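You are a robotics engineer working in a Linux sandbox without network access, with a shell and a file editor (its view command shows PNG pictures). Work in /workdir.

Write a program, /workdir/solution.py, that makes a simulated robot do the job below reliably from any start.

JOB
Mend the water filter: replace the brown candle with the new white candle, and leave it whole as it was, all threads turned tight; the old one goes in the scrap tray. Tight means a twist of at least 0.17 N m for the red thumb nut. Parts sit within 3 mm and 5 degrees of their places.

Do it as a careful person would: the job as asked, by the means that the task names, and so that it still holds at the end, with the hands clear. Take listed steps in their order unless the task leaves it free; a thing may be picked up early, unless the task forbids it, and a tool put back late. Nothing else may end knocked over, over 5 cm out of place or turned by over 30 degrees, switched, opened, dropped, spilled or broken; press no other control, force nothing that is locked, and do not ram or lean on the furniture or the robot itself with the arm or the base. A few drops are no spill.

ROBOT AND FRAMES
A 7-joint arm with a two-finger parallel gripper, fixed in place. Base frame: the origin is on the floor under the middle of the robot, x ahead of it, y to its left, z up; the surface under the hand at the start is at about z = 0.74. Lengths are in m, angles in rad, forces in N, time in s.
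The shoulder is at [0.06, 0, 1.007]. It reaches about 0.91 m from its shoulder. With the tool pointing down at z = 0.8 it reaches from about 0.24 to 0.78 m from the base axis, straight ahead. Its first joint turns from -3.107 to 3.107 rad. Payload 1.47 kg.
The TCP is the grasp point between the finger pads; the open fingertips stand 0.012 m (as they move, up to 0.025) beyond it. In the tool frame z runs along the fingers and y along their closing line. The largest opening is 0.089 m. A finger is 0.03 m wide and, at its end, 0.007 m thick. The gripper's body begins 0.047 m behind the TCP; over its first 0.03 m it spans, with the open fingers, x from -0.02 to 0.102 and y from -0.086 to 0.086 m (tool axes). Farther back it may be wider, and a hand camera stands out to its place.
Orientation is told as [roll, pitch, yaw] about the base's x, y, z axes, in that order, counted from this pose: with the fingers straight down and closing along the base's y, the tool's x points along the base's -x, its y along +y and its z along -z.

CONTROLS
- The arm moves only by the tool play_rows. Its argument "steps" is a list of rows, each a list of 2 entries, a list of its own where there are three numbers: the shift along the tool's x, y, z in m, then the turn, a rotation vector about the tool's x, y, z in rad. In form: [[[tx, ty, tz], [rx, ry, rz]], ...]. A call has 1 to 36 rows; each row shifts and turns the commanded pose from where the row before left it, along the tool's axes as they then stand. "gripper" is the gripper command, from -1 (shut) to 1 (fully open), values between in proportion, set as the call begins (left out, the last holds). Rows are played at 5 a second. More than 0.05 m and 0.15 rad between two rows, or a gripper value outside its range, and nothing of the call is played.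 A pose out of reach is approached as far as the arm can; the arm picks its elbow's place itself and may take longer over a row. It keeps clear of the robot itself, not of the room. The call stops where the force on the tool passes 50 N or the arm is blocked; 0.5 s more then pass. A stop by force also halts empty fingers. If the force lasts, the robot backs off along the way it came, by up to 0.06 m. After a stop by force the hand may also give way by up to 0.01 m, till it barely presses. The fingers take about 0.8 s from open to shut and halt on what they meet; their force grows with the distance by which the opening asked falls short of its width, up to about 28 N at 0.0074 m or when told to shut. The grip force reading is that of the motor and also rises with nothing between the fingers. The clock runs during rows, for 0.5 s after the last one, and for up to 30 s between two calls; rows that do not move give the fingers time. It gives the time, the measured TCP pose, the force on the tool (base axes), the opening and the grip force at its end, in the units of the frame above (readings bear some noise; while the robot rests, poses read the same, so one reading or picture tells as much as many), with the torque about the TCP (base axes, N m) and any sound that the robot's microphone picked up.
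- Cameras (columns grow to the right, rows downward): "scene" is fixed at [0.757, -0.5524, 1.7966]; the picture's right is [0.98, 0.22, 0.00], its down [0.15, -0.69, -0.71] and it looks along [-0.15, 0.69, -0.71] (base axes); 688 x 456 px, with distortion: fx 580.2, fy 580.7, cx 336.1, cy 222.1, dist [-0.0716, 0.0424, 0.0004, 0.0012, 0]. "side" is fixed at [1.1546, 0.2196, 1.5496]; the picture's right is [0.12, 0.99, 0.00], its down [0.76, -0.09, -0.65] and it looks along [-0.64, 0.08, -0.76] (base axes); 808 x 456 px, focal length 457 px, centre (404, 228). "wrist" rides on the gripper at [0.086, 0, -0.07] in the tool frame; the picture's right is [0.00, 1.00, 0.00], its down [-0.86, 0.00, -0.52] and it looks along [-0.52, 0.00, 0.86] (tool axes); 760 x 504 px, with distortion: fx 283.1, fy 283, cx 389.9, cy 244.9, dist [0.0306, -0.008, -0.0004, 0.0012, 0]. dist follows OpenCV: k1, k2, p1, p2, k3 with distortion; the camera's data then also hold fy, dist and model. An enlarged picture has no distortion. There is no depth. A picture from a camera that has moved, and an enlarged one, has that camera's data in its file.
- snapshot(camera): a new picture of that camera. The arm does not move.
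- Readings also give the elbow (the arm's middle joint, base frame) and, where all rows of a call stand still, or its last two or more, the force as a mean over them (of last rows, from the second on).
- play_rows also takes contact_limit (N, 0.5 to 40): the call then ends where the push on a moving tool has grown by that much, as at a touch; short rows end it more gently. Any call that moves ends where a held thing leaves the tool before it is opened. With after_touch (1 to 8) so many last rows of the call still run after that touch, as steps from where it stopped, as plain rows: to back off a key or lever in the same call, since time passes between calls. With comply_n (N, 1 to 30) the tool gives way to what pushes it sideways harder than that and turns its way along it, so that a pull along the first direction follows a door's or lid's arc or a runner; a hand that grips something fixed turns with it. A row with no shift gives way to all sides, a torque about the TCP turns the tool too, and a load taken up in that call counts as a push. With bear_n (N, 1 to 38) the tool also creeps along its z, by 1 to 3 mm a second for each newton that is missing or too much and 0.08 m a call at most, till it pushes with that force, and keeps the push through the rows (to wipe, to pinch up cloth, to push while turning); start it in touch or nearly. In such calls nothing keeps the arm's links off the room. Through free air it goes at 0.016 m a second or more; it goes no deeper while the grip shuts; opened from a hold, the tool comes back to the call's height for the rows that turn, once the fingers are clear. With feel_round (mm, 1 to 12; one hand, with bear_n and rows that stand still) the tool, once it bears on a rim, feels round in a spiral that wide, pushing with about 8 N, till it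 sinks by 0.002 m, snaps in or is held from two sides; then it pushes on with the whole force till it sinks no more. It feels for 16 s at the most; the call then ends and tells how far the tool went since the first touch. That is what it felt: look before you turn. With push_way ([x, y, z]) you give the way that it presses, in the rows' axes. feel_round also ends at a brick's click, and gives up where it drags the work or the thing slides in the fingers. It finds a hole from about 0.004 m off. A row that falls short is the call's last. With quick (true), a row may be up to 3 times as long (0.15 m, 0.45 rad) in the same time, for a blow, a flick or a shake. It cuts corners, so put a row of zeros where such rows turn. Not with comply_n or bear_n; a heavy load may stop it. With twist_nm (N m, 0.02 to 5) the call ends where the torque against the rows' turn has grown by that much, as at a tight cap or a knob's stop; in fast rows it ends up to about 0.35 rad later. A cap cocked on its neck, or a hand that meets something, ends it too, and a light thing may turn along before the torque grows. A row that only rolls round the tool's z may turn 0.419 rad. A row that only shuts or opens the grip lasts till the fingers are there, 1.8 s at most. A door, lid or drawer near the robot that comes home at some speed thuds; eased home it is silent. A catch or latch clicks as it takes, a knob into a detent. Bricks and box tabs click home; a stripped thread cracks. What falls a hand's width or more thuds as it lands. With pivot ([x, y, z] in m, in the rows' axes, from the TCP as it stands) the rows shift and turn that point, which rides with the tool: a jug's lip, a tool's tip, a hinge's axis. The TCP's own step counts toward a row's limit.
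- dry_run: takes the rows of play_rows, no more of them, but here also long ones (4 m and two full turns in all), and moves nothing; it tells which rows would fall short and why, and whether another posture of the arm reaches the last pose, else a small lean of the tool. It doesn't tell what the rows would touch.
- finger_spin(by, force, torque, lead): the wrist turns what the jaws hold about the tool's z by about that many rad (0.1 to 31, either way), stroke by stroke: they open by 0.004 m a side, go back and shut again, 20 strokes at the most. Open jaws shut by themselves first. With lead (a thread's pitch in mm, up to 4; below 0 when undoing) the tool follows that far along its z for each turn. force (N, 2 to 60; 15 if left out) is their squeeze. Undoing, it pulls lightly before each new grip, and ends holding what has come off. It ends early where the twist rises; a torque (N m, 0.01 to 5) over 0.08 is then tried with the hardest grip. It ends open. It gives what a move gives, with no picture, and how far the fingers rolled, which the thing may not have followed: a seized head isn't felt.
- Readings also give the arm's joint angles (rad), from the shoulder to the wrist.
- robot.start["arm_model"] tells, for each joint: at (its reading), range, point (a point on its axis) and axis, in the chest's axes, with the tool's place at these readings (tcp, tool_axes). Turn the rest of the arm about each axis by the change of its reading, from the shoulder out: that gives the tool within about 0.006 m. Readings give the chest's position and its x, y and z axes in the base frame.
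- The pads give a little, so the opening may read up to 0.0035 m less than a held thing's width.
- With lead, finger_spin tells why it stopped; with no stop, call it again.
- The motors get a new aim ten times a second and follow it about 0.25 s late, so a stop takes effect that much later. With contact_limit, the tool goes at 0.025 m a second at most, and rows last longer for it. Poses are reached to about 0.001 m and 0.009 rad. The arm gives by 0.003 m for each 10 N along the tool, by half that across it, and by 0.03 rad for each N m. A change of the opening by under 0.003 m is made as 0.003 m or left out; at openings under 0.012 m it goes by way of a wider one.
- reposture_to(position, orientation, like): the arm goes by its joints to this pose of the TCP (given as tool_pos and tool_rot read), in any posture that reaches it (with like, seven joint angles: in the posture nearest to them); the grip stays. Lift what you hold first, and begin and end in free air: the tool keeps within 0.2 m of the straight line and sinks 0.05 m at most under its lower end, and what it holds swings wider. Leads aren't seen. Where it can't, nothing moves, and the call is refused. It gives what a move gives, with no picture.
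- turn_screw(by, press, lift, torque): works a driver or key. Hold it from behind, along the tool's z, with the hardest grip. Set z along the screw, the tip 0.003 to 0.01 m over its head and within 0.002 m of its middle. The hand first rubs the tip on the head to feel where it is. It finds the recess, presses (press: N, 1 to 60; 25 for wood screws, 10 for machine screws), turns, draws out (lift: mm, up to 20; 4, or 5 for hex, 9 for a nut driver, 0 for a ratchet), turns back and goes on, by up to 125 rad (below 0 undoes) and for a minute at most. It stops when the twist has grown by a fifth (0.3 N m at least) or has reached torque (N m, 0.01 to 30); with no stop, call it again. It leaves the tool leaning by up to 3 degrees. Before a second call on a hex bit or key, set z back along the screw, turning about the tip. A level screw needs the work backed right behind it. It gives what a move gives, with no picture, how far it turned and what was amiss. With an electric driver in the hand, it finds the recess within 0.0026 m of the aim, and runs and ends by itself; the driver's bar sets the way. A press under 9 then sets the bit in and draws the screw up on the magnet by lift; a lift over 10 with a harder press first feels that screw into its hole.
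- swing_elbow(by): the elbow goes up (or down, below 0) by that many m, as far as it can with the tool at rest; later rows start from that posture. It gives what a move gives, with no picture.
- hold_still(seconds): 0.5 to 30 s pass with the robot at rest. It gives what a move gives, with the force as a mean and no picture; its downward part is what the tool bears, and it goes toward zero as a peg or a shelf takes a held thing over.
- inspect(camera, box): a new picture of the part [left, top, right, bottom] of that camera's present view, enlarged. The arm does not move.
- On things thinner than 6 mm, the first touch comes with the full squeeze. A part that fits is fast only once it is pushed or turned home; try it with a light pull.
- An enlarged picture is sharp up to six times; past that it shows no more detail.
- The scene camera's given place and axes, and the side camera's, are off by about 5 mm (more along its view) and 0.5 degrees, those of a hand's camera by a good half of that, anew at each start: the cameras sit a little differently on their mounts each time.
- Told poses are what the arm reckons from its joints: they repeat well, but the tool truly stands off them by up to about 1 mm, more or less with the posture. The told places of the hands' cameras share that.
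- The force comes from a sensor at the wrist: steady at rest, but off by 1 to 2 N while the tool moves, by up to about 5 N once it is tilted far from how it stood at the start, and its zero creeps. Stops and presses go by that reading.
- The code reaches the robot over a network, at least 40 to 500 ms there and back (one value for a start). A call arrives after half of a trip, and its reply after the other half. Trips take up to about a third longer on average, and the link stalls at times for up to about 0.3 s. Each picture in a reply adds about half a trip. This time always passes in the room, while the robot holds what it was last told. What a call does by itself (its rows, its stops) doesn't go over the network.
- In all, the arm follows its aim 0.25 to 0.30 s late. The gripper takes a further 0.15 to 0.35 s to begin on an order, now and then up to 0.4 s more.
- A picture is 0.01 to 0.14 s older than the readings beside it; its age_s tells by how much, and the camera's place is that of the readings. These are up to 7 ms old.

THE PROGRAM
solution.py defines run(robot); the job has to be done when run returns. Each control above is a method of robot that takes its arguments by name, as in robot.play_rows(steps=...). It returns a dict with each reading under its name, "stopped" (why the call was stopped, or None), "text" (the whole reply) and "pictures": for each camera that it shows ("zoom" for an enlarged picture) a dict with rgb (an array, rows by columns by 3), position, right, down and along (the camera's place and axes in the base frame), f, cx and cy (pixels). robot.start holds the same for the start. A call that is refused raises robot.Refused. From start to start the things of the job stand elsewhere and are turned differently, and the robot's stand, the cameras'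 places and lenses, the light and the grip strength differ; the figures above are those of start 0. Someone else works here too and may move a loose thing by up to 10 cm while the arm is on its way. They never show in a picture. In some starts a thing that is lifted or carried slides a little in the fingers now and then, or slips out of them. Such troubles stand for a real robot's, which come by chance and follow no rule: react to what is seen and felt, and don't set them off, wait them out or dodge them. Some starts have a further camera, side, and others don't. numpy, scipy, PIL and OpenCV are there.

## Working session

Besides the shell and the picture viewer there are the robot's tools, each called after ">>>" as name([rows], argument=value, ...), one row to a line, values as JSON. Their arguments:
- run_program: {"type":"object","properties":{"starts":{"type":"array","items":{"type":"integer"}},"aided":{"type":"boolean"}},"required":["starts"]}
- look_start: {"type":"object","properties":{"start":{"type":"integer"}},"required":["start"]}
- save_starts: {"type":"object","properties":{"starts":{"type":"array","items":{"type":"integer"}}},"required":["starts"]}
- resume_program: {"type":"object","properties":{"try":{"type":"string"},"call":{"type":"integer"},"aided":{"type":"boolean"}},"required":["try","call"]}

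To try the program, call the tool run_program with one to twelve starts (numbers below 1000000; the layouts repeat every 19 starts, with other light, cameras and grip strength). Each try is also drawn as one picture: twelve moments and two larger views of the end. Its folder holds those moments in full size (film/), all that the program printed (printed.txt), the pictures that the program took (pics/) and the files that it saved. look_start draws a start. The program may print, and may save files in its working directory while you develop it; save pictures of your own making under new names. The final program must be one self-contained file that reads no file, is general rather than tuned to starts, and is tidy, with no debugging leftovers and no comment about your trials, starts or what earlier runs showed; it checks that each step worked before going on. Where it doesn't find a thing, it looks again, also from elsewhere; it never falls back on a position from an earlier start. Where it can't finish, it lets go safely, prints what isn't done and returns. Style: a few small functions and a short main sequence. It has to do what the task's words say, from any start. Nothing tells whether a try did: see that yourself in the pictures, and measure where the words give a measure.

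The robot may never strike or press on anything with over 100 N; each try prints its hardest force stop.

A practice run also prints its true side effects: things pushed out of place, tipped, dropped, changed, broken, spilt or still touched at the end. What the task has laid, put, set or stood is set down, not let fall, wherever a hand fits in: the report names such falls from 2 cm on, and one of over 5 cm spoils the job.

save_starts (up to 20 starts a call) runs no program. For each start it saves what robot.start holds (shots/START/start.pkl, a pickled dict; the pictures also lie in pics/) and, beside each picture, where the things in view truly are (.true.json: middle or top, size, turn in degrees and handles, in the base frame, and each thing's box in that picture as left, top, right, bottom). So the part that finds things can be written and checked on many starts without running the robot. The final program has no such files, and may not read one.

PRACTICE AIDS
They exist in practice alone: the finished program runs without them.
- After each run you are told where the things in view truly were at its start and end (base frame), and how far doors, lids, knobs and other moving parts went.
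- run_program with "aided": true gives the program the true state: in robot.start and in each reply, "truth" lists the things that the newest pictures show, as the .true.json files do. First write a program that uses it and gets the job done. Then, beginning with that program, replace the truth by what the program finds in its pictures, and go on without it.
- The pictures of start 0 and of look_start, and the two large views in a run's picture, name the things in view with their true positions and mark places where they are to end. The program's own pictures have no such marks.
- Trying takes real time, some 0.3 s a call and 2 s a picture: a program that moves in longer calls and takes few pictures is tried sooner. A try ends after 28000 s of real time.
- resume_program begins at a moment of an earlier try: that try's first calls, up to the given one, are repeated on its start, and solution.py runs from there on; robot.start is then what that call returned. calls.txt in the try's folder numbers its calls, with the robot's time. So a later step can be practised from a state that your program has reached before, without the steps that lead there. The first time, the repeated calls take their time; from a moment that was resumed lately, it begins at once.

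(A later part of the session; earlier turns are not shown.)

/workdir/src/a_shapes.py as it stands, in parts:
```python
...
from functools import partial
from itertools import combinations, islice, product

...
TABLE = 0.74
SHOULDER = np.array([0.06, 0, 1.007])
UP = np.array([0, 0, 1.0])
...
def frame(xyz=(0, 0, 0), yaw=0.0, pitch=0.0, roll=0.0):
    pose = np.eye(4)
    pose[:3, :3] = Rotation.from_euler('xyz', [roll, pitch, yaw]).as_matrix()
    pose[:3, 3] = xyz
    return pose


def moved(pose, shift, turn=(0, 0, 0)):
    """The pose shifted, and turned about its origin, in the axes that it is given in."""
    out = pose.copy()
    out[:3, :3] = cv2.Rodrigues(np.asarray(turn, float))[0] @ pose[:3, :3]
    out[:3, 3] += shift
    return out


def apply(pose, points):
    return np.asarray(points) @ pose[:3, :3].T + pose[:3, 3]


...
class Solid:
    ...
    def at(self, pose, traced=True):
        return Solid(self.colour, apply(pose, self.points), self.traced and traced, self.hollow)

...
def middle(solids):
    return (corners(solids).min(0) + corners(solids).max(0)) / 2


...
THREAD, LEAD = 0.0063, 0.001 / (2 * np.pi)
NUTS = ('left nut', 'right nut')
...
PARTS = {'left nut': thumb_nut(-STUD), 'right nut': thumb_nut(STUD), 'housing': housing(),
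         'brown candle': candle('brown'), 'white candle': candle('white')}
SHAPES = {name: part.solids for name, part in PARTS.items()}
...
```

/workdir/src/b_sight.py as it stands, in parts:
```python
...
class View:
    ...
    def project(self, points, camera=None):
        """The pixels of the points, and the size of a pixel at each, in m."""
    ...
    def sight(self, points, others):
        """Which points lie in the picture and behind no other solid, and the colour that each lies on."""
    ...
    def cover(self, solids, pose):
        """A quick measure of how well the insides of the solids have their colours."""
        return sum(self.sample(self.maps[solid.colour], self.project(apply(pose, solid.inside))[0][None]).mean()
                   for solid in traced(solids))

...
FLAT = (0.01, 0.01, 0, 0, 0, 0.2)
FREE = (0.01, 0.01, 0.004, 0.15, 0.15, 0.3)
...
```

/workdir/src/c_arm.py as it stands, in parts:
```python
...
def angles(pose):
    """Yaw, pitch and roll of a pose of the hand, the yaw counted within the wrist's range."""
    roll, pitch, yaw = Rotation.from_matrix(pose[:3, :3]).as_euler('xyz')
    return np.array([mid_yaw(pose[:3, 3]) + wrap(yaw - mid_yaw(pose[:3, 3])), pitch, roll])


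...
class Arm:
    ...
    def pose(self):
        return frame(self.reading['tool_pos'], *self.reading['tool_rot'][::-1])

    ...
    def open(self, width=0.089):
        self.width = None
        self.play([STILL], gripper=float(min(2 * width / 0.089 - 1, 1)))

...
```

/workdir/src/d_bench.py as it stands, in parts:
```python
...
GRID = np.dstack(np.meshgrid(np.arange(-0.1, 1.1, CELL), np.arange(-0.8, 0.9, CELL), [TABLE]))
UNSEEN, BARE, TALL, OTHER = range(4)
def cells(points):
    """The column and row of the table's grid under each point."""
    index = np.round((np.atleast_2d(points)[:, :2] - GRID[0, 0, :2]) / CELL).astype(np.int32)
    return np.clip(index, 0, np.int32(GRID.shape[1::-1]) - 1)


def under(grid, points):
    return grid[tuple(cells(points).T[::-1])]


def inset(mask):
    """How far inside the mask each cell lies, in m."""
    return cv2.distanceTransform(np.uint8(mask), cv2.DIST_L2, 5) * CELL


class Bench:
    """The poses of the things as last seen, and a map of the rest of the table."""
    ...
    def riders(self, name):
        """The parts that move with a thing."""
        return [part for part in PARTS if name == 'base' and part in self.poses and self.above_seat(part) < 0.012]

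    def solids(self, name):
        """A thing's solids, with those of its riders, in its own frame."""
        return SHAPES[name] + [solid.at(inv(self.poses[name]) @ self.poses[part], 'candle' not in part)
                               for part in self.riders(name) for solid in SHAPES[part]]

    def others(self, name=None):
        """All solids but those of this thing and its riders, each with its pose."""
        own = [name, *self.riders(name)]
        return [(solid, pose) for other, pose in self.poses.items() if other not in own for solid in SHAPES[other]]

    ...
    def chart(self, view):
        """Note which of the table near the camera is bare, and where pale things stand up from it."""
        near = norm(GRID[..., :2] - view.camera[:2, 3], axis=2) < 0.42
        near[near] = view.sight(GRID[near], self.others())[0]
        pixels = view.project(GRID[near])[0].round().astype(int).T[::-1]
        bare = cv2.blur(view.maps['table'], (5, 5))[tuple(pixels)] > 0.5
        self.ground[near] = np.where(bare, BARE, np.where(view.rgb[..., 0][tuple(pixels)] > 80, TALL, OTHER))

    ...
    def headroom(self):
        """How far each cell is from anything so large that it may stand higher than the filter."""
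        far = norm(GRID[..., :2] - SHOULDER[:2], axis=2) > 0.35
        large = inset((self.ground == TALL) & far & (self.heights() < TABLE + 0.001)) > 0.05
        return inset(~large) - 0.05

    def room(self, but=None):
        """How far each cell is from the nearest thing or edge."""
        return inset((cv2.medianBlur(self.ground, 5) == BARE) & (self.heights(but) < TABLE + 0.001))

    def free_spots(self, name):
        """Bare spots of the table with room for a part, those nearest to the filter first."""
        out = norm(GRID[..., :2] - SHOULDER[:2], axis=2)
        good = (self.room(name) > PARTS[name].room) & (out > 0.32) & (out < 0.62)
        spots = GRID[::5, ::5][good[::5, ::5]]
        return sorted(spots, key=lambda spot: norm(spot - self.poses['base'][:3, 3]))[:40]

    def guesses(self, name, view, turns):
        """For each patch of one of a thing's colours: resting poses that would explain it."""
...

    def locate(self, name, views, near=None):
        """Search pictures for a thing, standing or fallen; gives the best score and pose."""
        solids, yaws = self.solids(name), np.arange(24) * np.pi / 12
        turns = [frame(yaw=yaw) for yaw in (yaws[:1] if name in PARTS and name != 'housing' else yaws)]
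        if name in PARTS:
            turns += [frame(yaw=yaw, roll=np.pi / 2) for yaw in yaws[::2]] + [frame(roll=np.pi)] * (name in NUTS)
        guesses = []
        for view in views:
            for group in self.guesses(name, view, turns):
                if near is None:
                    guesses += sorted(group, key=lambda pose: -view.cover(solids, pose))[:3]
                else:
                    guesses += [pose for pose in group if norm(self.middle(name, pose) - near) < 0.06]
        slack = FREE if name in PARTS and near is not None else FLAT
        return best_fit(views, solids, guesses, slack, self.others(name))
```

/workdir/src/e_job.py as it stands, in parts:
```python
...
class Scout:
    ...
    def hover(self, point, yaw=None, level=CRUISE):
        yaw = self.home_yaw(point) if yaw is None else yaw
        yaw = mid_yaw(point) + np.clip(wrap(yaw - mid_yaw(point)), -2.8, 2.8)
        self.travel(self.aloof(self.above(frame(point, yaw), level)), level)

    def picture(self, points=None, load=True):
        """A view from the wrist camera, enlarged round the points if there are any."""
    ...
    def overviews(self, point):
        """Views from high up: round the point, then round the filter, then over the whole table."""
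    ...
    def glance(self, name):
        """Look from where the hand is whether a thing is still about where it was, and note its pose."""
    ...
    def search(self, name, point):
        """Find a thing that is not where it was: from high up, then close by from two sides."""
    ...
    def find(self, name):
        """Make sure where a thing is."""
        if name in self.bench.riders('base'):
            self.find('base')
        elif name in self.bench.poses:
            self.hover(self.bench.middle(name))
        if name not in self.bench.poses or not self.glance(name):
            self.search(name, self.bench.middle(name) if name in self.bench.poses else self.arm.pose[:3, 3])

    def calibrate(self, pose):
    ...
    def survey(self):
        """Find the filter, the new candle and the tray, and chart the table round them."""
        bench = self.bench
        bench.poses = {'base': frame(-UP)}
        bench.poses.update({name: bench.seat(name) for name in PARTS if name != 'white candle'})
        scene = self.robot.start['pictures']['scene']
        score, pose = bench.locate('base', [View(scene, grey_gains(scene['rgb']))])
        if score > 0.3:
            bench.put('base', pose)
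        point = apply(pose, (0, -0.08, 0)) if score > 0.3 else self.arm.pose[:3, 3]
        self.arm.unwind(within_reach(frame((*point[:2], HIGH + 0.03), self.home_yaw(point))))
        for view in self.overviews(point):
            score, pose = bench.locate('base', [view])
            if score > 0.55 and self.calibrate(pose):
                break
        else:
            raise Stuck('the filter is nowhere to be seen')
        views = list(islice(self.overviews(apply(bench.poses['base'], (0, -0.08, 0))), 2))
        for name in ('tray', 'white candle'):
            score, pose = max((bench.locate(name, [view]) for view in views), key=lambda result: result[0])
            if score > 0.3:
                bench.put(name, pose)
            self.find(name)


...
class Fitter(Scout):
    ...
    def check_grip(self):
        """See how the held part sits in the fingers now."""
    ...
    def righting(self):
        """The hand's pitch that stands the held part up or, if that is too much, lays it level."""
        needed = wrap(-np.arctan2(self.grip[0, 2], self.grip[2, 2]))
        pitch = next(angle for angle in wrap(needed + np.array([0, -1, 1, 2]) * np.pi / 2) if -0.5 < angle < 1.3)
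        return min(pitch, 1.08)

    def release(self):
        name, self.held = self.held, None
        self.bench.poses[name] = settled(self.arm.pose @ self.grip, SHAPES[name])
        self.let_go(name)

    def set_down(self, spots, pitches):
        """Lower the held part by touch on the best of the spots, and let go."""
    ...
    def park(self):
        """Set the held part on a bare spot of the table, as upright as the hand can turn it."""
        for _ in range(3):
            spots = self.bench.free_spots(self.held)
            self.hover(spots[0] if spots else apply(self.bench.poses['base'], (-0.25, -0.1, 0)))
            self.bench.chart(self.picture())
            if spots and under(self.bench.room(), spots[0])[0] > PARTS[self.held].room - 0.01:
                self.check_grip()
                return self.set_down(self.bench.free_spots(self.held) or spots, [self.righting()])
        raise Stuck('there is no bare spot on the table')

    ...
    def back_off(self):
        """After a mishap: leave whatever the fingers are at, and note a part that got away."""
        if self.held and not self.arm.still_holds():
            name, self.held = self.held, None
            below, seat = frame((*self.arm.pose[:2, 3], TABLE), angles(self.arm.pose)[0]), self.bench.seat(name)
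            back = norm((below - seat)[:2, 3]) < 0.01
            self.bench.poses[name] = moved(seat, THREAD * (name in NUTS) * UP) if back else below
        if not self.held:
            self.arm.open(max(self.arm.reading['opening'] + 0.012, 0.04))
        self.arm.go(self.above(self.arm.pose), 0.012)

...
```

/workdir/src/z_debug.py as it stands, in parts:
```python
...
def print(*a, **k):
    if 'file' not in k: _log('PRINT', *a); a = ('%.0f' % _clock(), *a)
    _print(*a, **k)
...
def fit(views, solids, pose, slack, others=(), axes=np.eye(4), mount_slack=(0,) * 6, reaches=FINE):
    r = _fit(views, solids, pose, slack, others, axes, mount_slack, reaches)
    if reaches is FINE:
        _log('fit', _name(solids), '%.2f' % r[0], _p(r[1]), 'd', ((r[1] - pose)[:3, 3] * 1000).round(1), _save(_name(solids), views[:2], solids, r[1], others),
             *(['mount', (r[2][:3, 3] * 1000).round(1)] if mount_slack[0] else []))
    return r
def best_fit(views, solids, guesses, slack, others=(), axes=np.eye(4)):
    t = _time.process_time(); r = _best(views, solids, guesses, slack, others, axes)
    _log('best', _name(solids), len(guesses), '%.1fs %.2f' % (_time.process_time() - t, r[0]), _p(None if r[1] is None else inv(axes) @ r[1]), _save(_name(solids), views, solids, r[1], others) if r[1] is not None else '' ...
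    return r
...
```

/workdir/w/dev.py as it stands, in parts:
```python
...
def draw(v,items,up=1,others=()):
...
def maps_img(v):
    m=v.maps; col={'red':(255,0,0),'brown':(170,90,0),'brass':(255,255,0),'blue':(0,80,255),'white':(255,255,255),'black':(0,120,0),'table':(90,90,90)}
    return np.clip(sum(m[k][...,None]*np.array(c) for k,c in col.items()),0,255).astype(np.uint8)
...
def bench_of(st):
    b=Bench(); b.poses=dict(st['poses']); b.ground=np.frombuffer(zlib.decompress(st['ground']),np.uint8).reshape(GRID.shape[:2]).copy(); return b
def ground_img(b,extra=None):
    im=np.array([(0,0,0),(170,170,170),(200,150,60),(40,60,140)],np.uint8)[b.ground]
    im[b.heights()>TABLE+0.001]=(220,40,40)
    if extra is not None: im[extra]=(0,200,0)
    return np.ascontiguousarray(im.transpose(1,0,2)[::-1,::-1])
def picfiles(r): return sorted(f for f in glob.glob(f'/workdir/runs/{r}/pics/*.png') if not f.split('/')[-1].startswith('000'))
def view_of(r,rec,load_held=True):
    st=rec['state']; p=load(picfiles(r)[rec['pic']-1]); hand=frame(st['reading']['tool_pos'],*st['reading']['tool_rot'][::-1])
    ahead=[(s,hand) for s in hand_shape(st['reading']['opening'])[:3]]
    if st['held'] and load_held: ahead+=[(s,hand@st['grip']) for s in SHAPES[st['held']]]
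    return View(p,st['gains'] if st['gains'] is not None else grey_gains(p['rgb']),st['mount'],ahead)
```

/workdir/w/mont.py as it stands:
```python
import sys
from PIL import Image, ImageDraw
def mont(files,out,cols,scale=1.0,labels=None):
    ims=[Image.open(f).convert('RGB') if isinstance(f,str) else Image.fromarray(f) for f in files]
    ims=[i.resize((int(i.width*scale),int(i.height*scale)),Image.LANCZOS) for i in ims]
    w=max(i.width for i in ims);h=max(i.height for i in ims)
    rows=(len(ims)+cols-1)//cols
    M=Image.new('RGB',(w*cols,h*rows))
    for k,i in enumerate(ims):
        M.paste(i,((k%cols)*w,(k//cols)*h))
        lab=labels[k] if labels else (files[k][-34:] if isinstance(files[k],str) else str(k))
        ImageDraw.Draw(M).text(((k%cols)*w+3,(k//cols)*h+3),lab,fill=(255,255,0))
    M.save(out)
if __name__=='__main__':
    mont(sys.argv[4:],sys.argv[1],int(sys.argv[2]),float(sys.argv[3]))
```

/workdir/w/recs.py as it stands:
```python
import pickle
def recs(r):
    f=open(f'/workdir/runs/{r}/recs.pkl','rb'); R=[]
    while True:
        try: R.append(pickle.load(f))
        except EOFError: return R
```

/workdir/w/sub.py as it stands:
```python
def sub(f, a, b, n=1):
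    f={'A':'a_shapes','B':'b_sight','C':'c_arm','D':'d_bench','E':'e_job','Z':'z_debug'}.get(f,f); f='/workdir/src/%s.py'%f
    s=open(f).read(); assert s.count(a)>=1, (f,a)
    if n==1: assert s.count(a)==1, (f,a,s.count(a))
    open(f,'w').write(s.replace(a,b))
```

```bash
cd /workdir && cat w/t7.py | head -40; python3 - <<'E'
exec(open('/workdir/w/dev.py').read())
R=recs('012_start8')
for r in R:
    if r['kind']=='pic': print(r['pic'],r['state']['held'],[c[0] for c in r['chain'][:3]])
E
tail -30 runs/012_start8/log.txt | cut -c1-150
```

```text
exec(open('/workdir/w/dev.py').read())
ims=[]
for s in (8,4,5,9,10,16):
    R=recs(f'012_start{s}'); r=[r for r in R if r['kind']=='pic' and r['state']['held']=='housing' and r['chain'][0][0]=='park']
    for q in ([r[1],r[2]] if s==8 else r[:1]):
        b=bench_of(q['state']); out = norm(GRID[..., :2] - SHOULDER[:2], axis=2)
        ims.append(ground_img(b,(b.room()>0.08)&(out>0.32)&(out<0.62))[:250,30:330])
    if s==8: ims.append(cv2.resize(np.uint8(np.clip(view_of('012_start8',r[0]).rgb,0,255)),(300,250)))
Image.fromarray(np.vstack([np.hstack(ims[:4]),np.hstack(ims[4:8])])).save('w/m.png')
1 None ['overviews', 'survey', 'g']
2 None ['close_up', 'calibrate', 'survey']
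3 None ['close_up', 'calibrate', 'survey']
4 None ['close_up', 'calibrate', 'survey']
5 None ['close_up', 'calibrate', 'survey']
6 None ['overviews', 'survey', 'g']
7 None ['overviews', 'survey', 'g']
8 None ['close_up', 'glance', 'find']
9 None ['close_up', 'glance', 'find']
10 None ['close_up', 'glance', 'find']
11 None ['close_up', 'glance', 'find']
12 None ['close_up', 'glance', 'reach_for']
13 left nut ['park', 'g', 'action']
14 left nut ['check_grip', '_c', 'park']
15 None ['close_up', 'glance', 'find']
16 None ['close_up', 'glance', 'find']
17 None ['close_up', 'glance', 'find']
18 None ['close_up', 'glance', 'reach_for']
19 right nut ['park', 'g', 'action']
20 right nut ['check_grip', '_c', 'park']
21 None ['close_up', 'glance', 'find']
22 None ['close_up', 'glance', 'find']
23 None ['close_up', 'glance', 'find']
24 None ['close_up', 'glance', 'reach_for']
25 housing ['park', 'g', 'action']
26 housing ['park', 'g', 'action']
27 housing ['park', 'g', 'action']
28 housing ['park', 'g', 'give_up']
29 housing ['park', 'g', 'give_up']
30 housing ['park', 'g', 'give_up']
 246.7    . 13 [0.6031, 0.2508, 0.9046] j7 -2.494 F [-0.5, 0.1, -0.5] T 0.02 o 0.0232 28.3 
 256.9    . 13 [0.6029, 0.2509, 0.9045] j7 -2.499 F [3.4, 0.4, -0.1] T -0.03 o 0.0232 27.8 
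 266.8    . 13 [0.6025, 0.2512, 0.9064] j7 -2.503 F [1.7, -2.1, -0.1] T 0.0 o 0.0235 27.9 
 276.6    . 13 [0.6025, 0.251, 0.9057] j7 -2.491 F [3.4, -2.3, 0.8] T -0.01 o 0.0235 27.6 
 278.0    . 7 5 [0.6024, 0.2511, 0.9082] j7 -2.492 F [1.6, -1.2, 0.2] T 0.0 o 0.0235 27.8 stopped in row 4: the force on the tool changed by
 288.9    . 13 [0.6021, 0.2507, 0.9063] j7 -2.487 F [2.6, -1.5, 0.0] T 0.0 o 0.024 28.0 
 292.1   park (-0.0003 -0.0000 -0.0271 y-0.58 t0.01)
 294.1    best red+brass 9 0.3s 0.81 (0.0008 0.0003 -0.0284 y-0.59 t0.01) d018
 294.1       true right nut [ 0.9 -0.3 -0.6] tilt 0 1
 307.9    . 6 3 [0.439, 0.2405, 0.7675] j7 -2.255 F [-0.4, -0.5, 0.3] T 0.01 o 0.024 28.1 stopped in row 6: the force on the tool changed by
 307.9    release (0.0008 0.0003 -0.0284 y-0.59 t0.01)
 313.7   fit red+brass 0.86 (0.4385 0.2405 0.7391 y-0.81 t0.00) d [-1.7 -0.2  0. ] d019
 313.7      true right nut [-0.5  0.5 -0.3] tilt 0 0
 313.7  CALL 161
 313.7  set_aside housing 
 315.6   fit blue+brass+10 0.86 (0.5666 0.2800 0.7399 y-0.68 t0.00) d [ 0.2 -0.1  0. ] d020
 315.6      true base [-0.8 -0.6 -0.1] tilt 0 0
 315.6   fit blue+glass 0.85 (0.5666 0.2801 0.7699 y-0.68 t0.00) d [-0.   0.  -0.1] d021
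 315.6      true housing [-0.4  0.1  0.4] tilt 0 0
 315.6   pick housing 
 319.1    fit blue+glass 0.82 (0.5664 0.2799 0.7700 y-0.68 t0.00) d [-0.1 -0.2  0.1] d022
 319.1       true housing [-0.6 -0.1  0.5] tilt 0 0
 333.3   park (-0.0003 -0.0002 -0.0895 y0.00 t0.01)
 339.7  PRINT Stopped: there is no bare spot on the table. Not done: take off the housing, put the brown candle in the tray, put on the white candle, 
 339.7  give_up 
 339.7   back_off 
 341.6   park (-0.0003 -0.0002 -0.0895 y0.00 t0.01)
 355.5   . 47 4 [0.3823, 0.4748, 0.8318] j7 -1.251 F [0.0, 0.1, 0.0] T 0.01 o 0.0556 26.6 stopped in row 35: the force on the tool changed b
 355.5   release (-0.0003 -0.0002 -0.0895 y0.00 t0.01)
 358.7   back_off 
```

```bash
cd /workdir && python3 - <<'E'
exec(open('/workdir/w/dev.py').read())
R=[r for r in recs('012_start8') if r['kind']=='pic']
ims=[]
for k in (7,25):
    r=[r for r in R if r['pic']==k][0]; v=view_of('012_start8',r)
    ims.append(np.hstack([draw(v,[]),maps_img(v)]))
Image.fromarray(np.vstack(ims)).resize((1140,756)).save('w/m.png')
E
```

```text
(no output)
```

View /workdir/w/m.png

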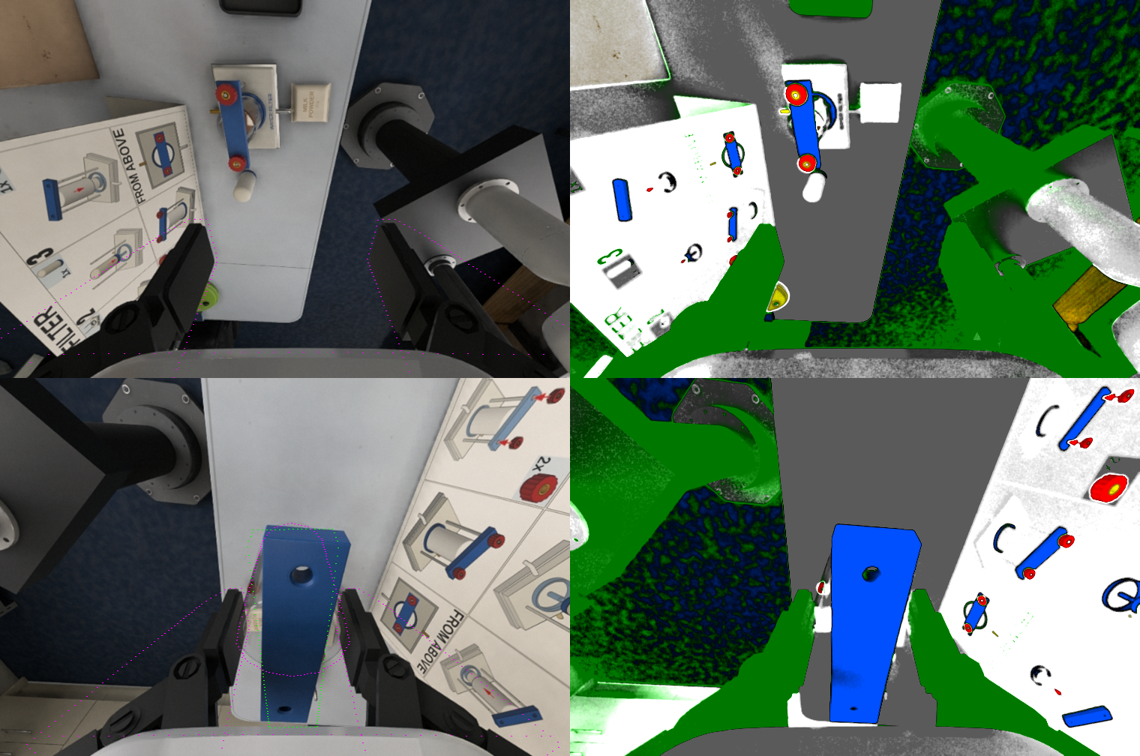

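```bash
cd /workdir && cat > /tmp/e2.py <<'E'
exec(open('/workdir/w/sub.py').read())
sub('D','''        near = norm(GRID[..., :2] - view.camera[:2, 3], axis=2) < 0.42
''','''        near = norm(GRID[..., :2] - view.camera[:2, 3], axis=2) < 0.45
        near[near] = view.sight(GRID[near], [])[0]
        near = inset(near) > 0.02
''')
sub('D','''        """Bare spots of the table with room for a part, those nearest to the filter first."""
        out = norm(GRID[..., :2] - SHOULDER[:2], axis=2)
        good = (self.room(name) > PARTS[name].room) & (out > 0.32) & (out < 0.62)
        spots = GRID[::5, ::5][good[::5, ::5]]
        return sorted(spots, key=lambda spot: norm(spot - self.poses['base'][:3, 3]))[:40]
''','''        """Bare spots of the table for a part, roomy ones near the filter first; nuts leave the housing's free."""
        spots = GRID[::3, ::3].reshape(-1, 3)
        out, lack = norm((spots - SHOULDER)[:, :2], axis=1), PARTS[name].room - under(self.room(name), spots)
        cost = norm(spots - self.poses['base'][:3, 3], axis=1) + 20 * np.maximum(lack, 0)
        if name in NUTS and 'housing' in self.riders('base'):
            cost += sum(0.5 * (norm(spots - kept, axis=1) < 0.1) for kept in self.free_spots('housing')[:1])
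        good = (lack < 0.018) & (out > 0.32) & (out < 0.62)
        return list(spots[good][cost[good].argsort()])
''')
sub('E','''        for _ in range(3):
            spots = self.bench.free_spots(self.held)
            self.hover(spots[0] if spots else apply(self.bench.poses['base'], (-0.25, -0.1, 0)))
            self.bench.chart(self.picture())
            if spots and under(self.bench.room(), spots[0])[0] > PARTS[self.held].room - 0.01:
                self.check_grip()
                return self.set_down(self.bench.free_spots(self.held) or spots, [self.righting()])
''','''        for _ in chain(range(3), self.overviews(self.arm.pose[:3, 3])):
            for aim in self.bench.free_spots(self.held)[:1]:
                self.hover(aim)
                self.bench.chart(self.picture())
                spots = [spot for spot in self.bench.free_spots(self.held)[:40] if norm(spot - aim) < 0.08]
                if spots:
                    self.check_grip()
                    return self.set_down(spots, [self.righting()])
''')
sub('A','from itertools import combinations,','from itertools import chain, combinations,')
E
python3 /tmp/e2.py; cat > w/t8.py <<'E'
exec(open('/workdir/w/dev.py').read())
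ims=[]
for s in (8,4,5,9,10,16,7,17):
    run=f'012_start{s}'; R=[r for r in recs(run) if r['kind']=='pic']
    b=Bench(); out=[]
    for r in R:
        if r['chain'][0][0] in ('overviews','park'):
            b.poses=dict(r['state']['poses']); b.chart(view_of(run,r))
            if r['chain'][0][0]=='park' and r['state']['held'] in ('left nut','housing') and r['state']['held'] not in out:
                name=r['state']['held']; out.append(name)
                sp=b.free_spots(name); m=np.zeros(GRID.shape[:2],bool)
                for p in sp: m[tuple(cells(p)[0][::-1])]=1
                im=ground_img(b,cv2.dilate(np.uint8(m),np.ones((2,2)))>0)
                if sp:
                    c=cells(sp[0])[0]; cv2.circle(im,(GRID.shape[0]-1-int(c[1]),GRID.shape[1]-1-int(c[0])),4,(255,0,255),-1)
                print(s,name,len(sp),sp[0].round(3) if sp else '', under(b.room(),sp[0]) if sp else '')
                ims.append(im[40:250,50:300])
while len(ims)%4: ims.append(ims[0]*0)
Image.fromarray(np.vstack([np.hstack(ims[k:k+4]) for k in range(0,len(ims),4)])).save('w/m.png')
E
python3 w/t8.py
```

```text
8 left nut 326 [0.56  0.112 0.74 ] [0.0535752]
8 housing 96 [0.368 0.4   0.74 ] [0.08000001]
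4 left nut 550 [0.512 0.412 0.74 ] [0.05272559]
4 housing 100 [0.32  0.364 0.74 ] [0.08158759]
5 left nut 356 [0.452 0.424 0.74 ] [0.0535876]
5 housing 45 [0.356 0.364 0.74 ] [0.08150079]
9 left nut 335 [0.368 0.46  0.74 ] [0.0503628]
9 housing 76 [0.332 0.412 0.74 ] [0.08399999]
10 left nut 398 [0.416 0.4   0.74 ] [0.05272559]
10 housing 96 [0.332 0.436 0.74 ] [0.07915039]
16 left nut 581 [0.596 0.124 0.74 ] [0.05599999]
16 housing 118 [0.38  0.412 0.74 ] [0.08630079]
7 left nut 496 [0.308 0.292 0.74 ] [0.055938]
17 left nut 588 [0.524 0.316 0.74 ] [0.0503628]
```

View /workdir/w/m.png

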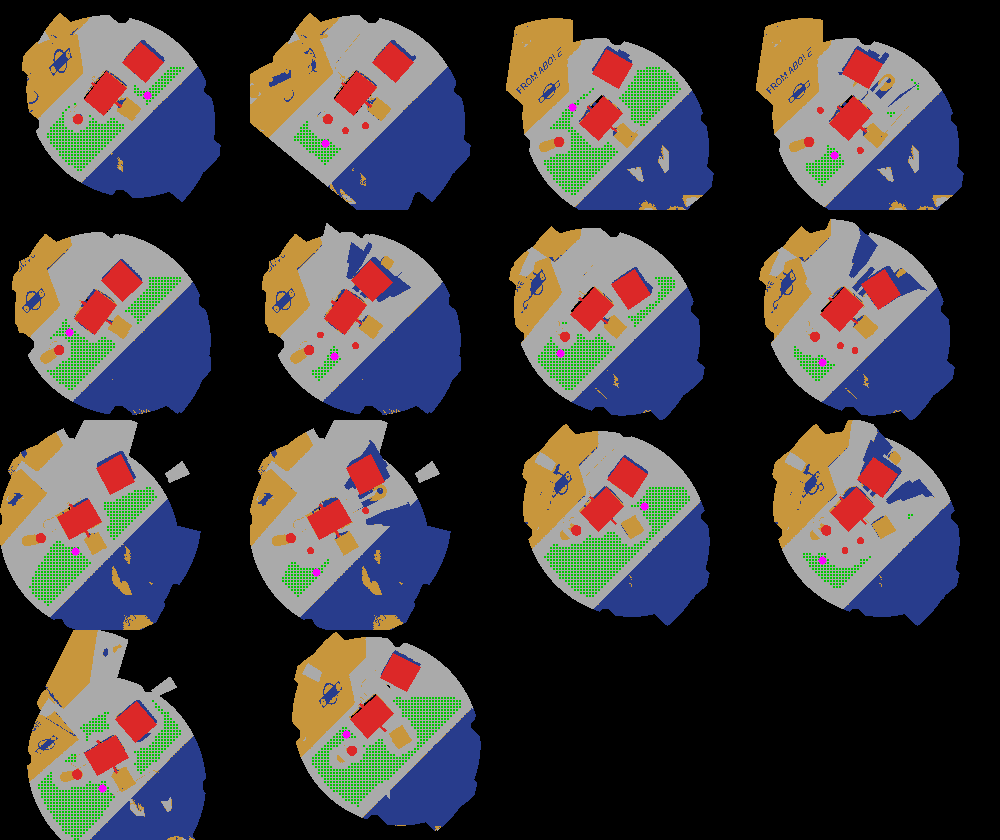

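```bash
cd /workdir && python3 - <<'E'
exec(open('/workdir/w/dev.py').read())
ims=[]
for run in ('012_start5','012_start4'):
    R=[r for r in recs(run) if r['kind']=='pic' and r['chain'][0][0]=='park']
    for r in (R[1],R[2]):
        v=view_of(run,r); b=Bench(); b.poses=dict(r['state']['poses']); b.chart(v)
        im=draw(v,[]); P=GRID[b.ground==OTHER]; 
        for u,w in v.project(P)[0]: cv2.circle(im,(int(u),int(w)),0,(255,255,0),-1)
        ims.append(im)
Image.fromarray(np.vstack([np.hstack(ims[:2]),np.hstack(ims[2:])])).resize((1140,756)).save('w/m.png')
E
```

```text
(no output)
```

View /workdir/w/m.png

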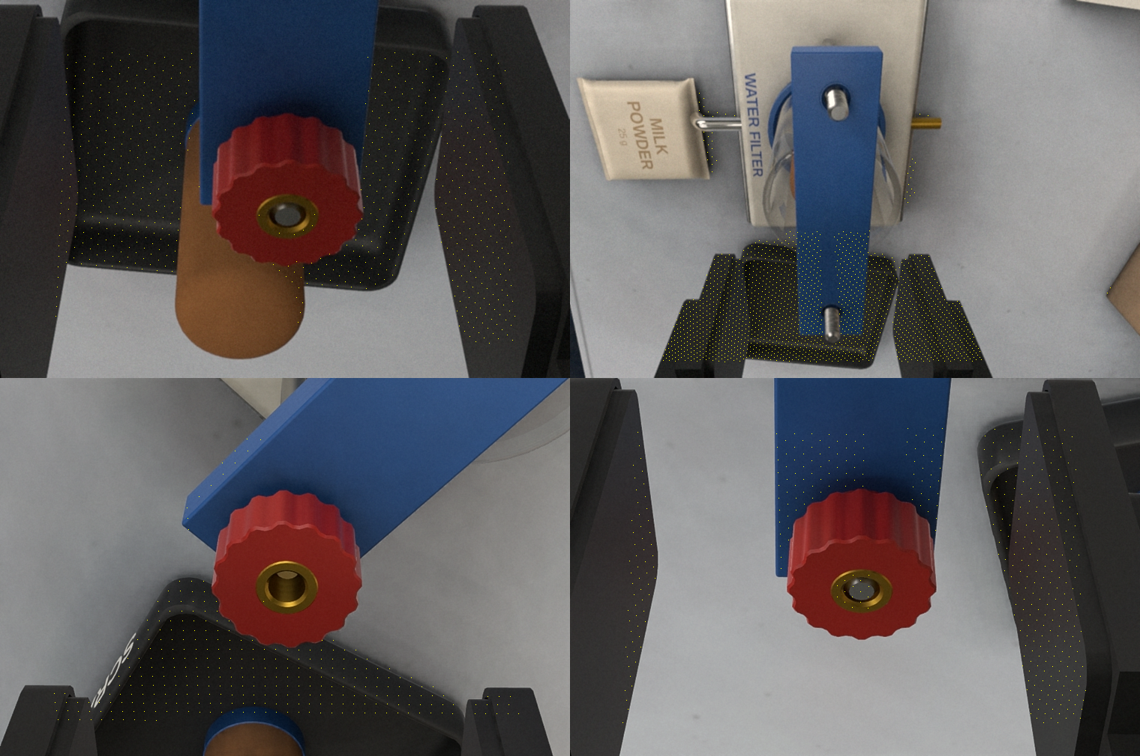

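```bash
cd /workdir && ls runs/012_start5/pics/*.png | xargs -n1 basename | tr '\n' ' '; echo; grep -c "inspect\|snapshot" runs/012_start5/calls.txt
```

```text
000_scene.png 000_side.png 000_wrist.png 003_wrist.png 006_zoom.png 008_zoom.png 011_zoom.png 015_zoom.png 019_wrist.png 023_wrist.png 026_zoom.png 028_zoom.png 031_zoom.png 032_zoom.png 036_zoom.png 103_wrist.png 104_zoom.png 116_zoom.png 118_zoom.png 119_zoom.png 1226_zoom.png 1227_zoom.png 1230_zoom.png 123_zoom.png 177_wrist.png 178_zoom.png 189_zoom.png 191_zoom.png 192_zoom.png 198_zoom.png 210_wrist.png 211_zoom.png 219_zoom.png 221_zoom.png 223_zoom.png 228_zoom.png 240_zoom.png 241_zoom.png 252_zoom.png 254_zoom.png 258_zoom.png 270_zoom.png 271_zoom.png 277_zoom.png 278_zoom.png 280_zoom.png 285_zoom.png 296_zoom.png 297_zoom.png 306_zoom.png 307_zoom.png 309_zoom.png 314_zoom.png 326_zoom.png 327_zoom.png 336_zoom.png 337_zoom.png 340_zoom.png 345_zoom.png 357_zoom.png 358_zoom.png 365_zoom.png 366_zoom.png 367_zoom.png 368_zoom.png 374_zoom.png 495_zoom.png 496_zoom.png 498_zoom.png 499_zoom.png 506_zoom.png 
68
```

```bash
cd /workdir && sed -i "s|def picfiles(r): return sorted(f for f in glob.glob(f'/workdir/runs/{r}/pics/\*.png') if not f.split('/')\[-1\].startswith('000'))|def picfiles(r): return sorted((f for f in glob.glob(f'/workdir/runs/{r}/pics/*.png') if not f.split('/')[-1].startswith('000')),key=lambda f:int(f.split('/')[-1].split('_')[0]))|" w/dev.py && grep picfiles w/dev.py | head -1 && python3 w/t8.py
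```

```text
def picfiles(r): return sorted((f for f in glob.glob(f'/workdir/runs/{r}/pics/*.png') if not f.split('/')[-1].startswith('000')),key=lambda f:int(f.split('/')[-1].split('_')[0]))
8 left nut 326 [0.56  0.112 0.74 ] [0.0535752]
8 housing 96 [0.368 0.4   0.74 ] [0.08000001]
4 left nut 550 [0.512 0.412 0.74 ] [0.05272559]
4 housing 206 [0.32  0.364 0.74 ] [0.08158759]
5 left nut 356 [0.452 0.424 0.74 ] [0.0535876]
5 housing 73 [0.356 0.364 0.74 ] [0.08150079]
9 left nut 335 [0.368 0.46  0.74 ] [0.0503628]
9 housing 79 [0.332 0.412 0.74 ] [0.08399999]
10 left nut 398 [0.416 0.4   0.74 ] [0.05272559]
10 housing 95 [0.32 0.46 0.74] [0.08718759]
16 left nut 581 [0.596 0.124 0.74 ] [0.05599999]
16 housing 212 [0.596 0.088 0.74 ] [0.08632559]
7 left nut 496 [0.308 0.292 0.74 ] [0.055938]
17 left nut 588 [0.524 0.316 0.74 ] [0.0503628]
```

View /workdir/w/m.png

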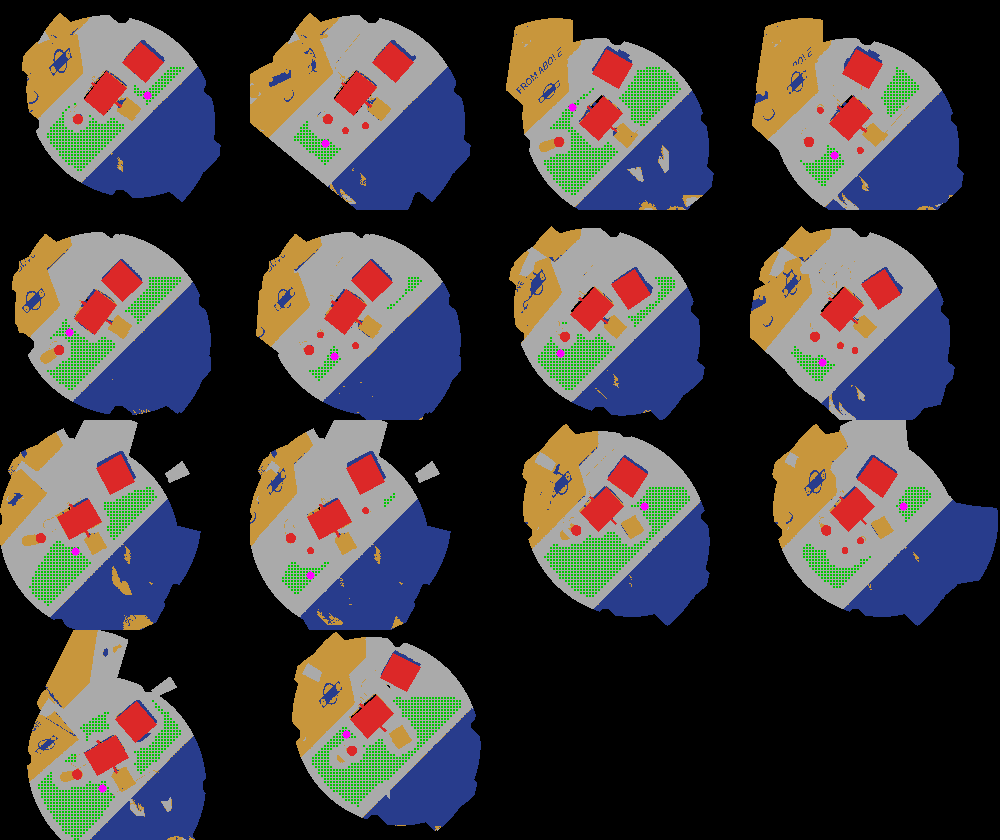

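```bash
cd /workdir && cat > /tmp/e3.py <<'E'
exec(open('/workdir/w/sub.py').read())
sub('D','''        if name in NUTS and 'housing' in self.riders('base'):
''','''        cost += 2 * np.maximum(0.11 - under(self.headroom(), spots), 0)
        if name in NUTS and 'housing' in self.riders('base'):
''')
sub('D','''        guesses = []
        for view in views:
            for group in self.guesses(name, view, turns):
                if near is None:
                    guesses += sorted(group, key=lambda pose: -view.cover(solids, pose))[:3]
                else:
                    guesses += [pose for pose in group if norm(self.middle(name, pose) - near) < 0.06]
''','''        guesses = []
        for view in views:
            for group in chain(self.guesses(name, view, turns), self.perches(name)):
                if near is None:
                    guesses += sorted(group, key=lambda pose: -view.cover(solids, pose))[:3]
                else:
                    guesses += [pose for pose in group if norm(self.middle(name, pose) - near) < 0.06]
''')
sub('D','''    def locate(self''','''    def perches(self, name):
        """The poses of a part that has dropped onto its seat or stuck above it, if that seat is empty."""
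        if name in PARTS and not any(norm(self.seat(part) - self.seat(name)) < 0.001 and part[-6:] == name[-6:]
                                     for part in self.riders('base') if part != name):
            yield [moved(self.seat(name), rise * UP) for rise in (0, PARTS[name].entry / 2, PARTS[name].entry)]

    def locate(self''')
sub('E','''        if name in self.bench.riders('base'):
            self.find('base')
        elif name in self.bench.poses:
            self.hover(self.bench.middle(name))
        if name not in self.bench.poses or not self.glance(name):
            self.search(name, self.bench.middle(name) if name in self.bench.poses else self.arm.pose[:3, 3])
''','''        bench = self.bench
        point = bench.middle(name) if name in bench.poses else self.arm.pose[:3, 3]
        if name in bench.riders('base'):
            self.hover(bench.middle('base'))
            if self.glance('base') and self.glance(name):
                return
            del bench.poses[name]
            self.find('base')
        elif name in bench.poses:
            self.hover(point)
            if self.glance(name):
                return
        self.search(name, point)
''')
sub('E','''            name, self.held = self.held, None
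            below, seat = frame((*self.arm.pose[:2, 3], TABLE), angles(self.arm.pose)[0]), self.bench.seat(name)
            back = norm((below - seat)[:2, 3]) < 0.01
            self.bench.poses[name] = moved(seat, THREAD * (name in NUTS) * UP) if back else below
''','''            self.held = None
''')
sub('E','''"""After a mishap: leave whatever the fingers are at, and note a part that got away."""''','''"""After a mishap: leave whatever the fingers are at. A part that got away has to be searched for."""''')
E
python3 /tmp/e3.py; cat > w/t9.py <<'E'
exec(open('/workdir/w/dev.py').read())
from multiprocessing import Pool
def job(s):
    run=f'012_start{s}'; out=[]
    for r in recs(run):
        if r['kind']!='pic' or r['chain'][1]!=('glance','base') or r['state']['held']: continue
        v=view_of(run,r); b=bench_of(r['state']); rid=b.riders('base'); key=''.join(sorted(x[0] for x in rid))
        o={'key':key}
        o['base']=fit([v],b.solids('base'),b.poses['base'],FLAT,b.others('base'))[0]
        for name in PARTS:
            b=bench_of(r['state'])
            if name in rid:
                b.poses.pop(name); o['w/o '+name]=fit([v],b.solids('base'),b.poses['base'],FLAT,b.others('base'))[0]
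                o['true '+name]=best_fit([v],SHAPES[name],sum(b.perches(name),[]),FREE,b.others(name))[0]
            else:
                b.poses.pop(name,None); o['false '+name]=best_fit([v],SHAPES[name],sum(b.perches(name),[]),FREE,b.others(name))[0]
        out.append(o)
    return out
R=sum(Pool(4).map(job,[4,5,9,10,11,12,13,15,16]),[])
for key in sorted({o['key'] for o in R}):
    O=[o for o in R if o['key']==key]; print('riders',key,len(O))
    for k in O[0]:
        if k!='key': a=[o[k] for o in O]; print('    %-22s %.2f %.2f %.2f'%(k,min(a),np.median(a),max(a)))
E
time python3 w/t9.py
```

```text
riders b 10
    base                   0.82 0.84 0.87
    false left nut         0.00 0.00 0.14
    false right nut        0.00 0.00 0.00
    false housing          0.16 0.19 0.24
    w/o brown candle       0.71 0.73 0.75
    true brown candle      0.71 0.75 0.77
    false white candle     0.00 0.00 0.00
riders bh 9
    base                   0.84 0.85 0.86
    false left nut         0.00 0.00 0.40
    false right nut        0.00 0.00 0.09
    w/o housing            0.45 0.51 0.60
    true housing           0.82 0.84 0.84
    w/o brown candle       0.84 0.84 0.86
    true brown candle      0.00 0.06 0.31
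    false white candle     0.00 0.00 0.00
riders bhlr 9
    base                   0.92 0.93 0.94
    w/o left nut           0.89 0.90 0.91
    true left nut          0.92 0.93 0.93
    w/o right nut          0.88 0.89 0.90
    true right nut         0.92 0.93 0.93
    w/o housing            0.92 0.93 0.93
    true housing           0.75 0.78 0.81
    w/o brown candle       0.92 0.93 0.94
    true brown candle      0.00 0.10 0.15
    false white candle     0.00 0.00 0.00
riders bhr 9
    base                   0.89 0.90 0.91
    false left nut         0.00 0.04 0.42
    w/o right nut          0.77 0.79 0.81
    true right nut         0.92 0.93 0.93
    w/o housing            0.83 0.85 0.85
    true housing           0.74 0.78 0.80
    w/o brown candle       0.89 0.90 0.91
    true brown candle      0.00 0.04 0.28
    false white candle     0.00 0.00 0.00
riders hlrw 58
    base                   0.79 0.93 0.95
    w/o left nut           0.83 0.89 0.92
    true left nut          0.90 0.93 0.93
    w/o right nut          0.86 0.89 0.91
    true right nut         0.91 0.93 0.93
    w/o housing            0.80 0.92 0.94
    true housing           0.71 0.80 0.82
    false brown candle     0.00 0.00 0.00
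    w/o white candle       0.79 0.93 0.94
    true white candle      0.23 0.39 0.56
riders hlw 9
    base                   0.90 0.91 0.92
    w/o left nut           0.81 0.83 0.84
    true left nut          0.90 0.92 0.93
    false right nut        0.00 0.00 0.00
    w/o housing            0.84 0.87 0.90
    true housing           0.81 0.83 0.85
    false brown candle     0.00 0.00 0.00
    w/o white candle       0.90 0.91 0.92
    true white candle      0.33 0.39 0.50
riders hw 9
    base                   0.83 0.85 0.85
    false left nut         0.00 0.13 0.14
    false right nut        0.00 0.00 0.16
    w/o housing            0.44 0.51 0.61
    true housing           0.82 0.84 0.85
    false brown candle     0.00 0.00 0.00
    w/o white candle       0.83 0.84 0.85
    true white candle      0.33 0.39 0.56
riders w 9
    base                   0.83 0.84 0.86
    false left nut         0.00 0.00 0.38
    false right nut        0.00 0.00 0.00
    false housing          0.16 0.18 0.21
    false brown candle     0.00 0.00 0.00
    w/o white candle       0.72 0.73 0.75
    true white candle      0.35 0.45 0.69
real	0m48.999s
user	1m30.156s
sys	0m0.383s
```

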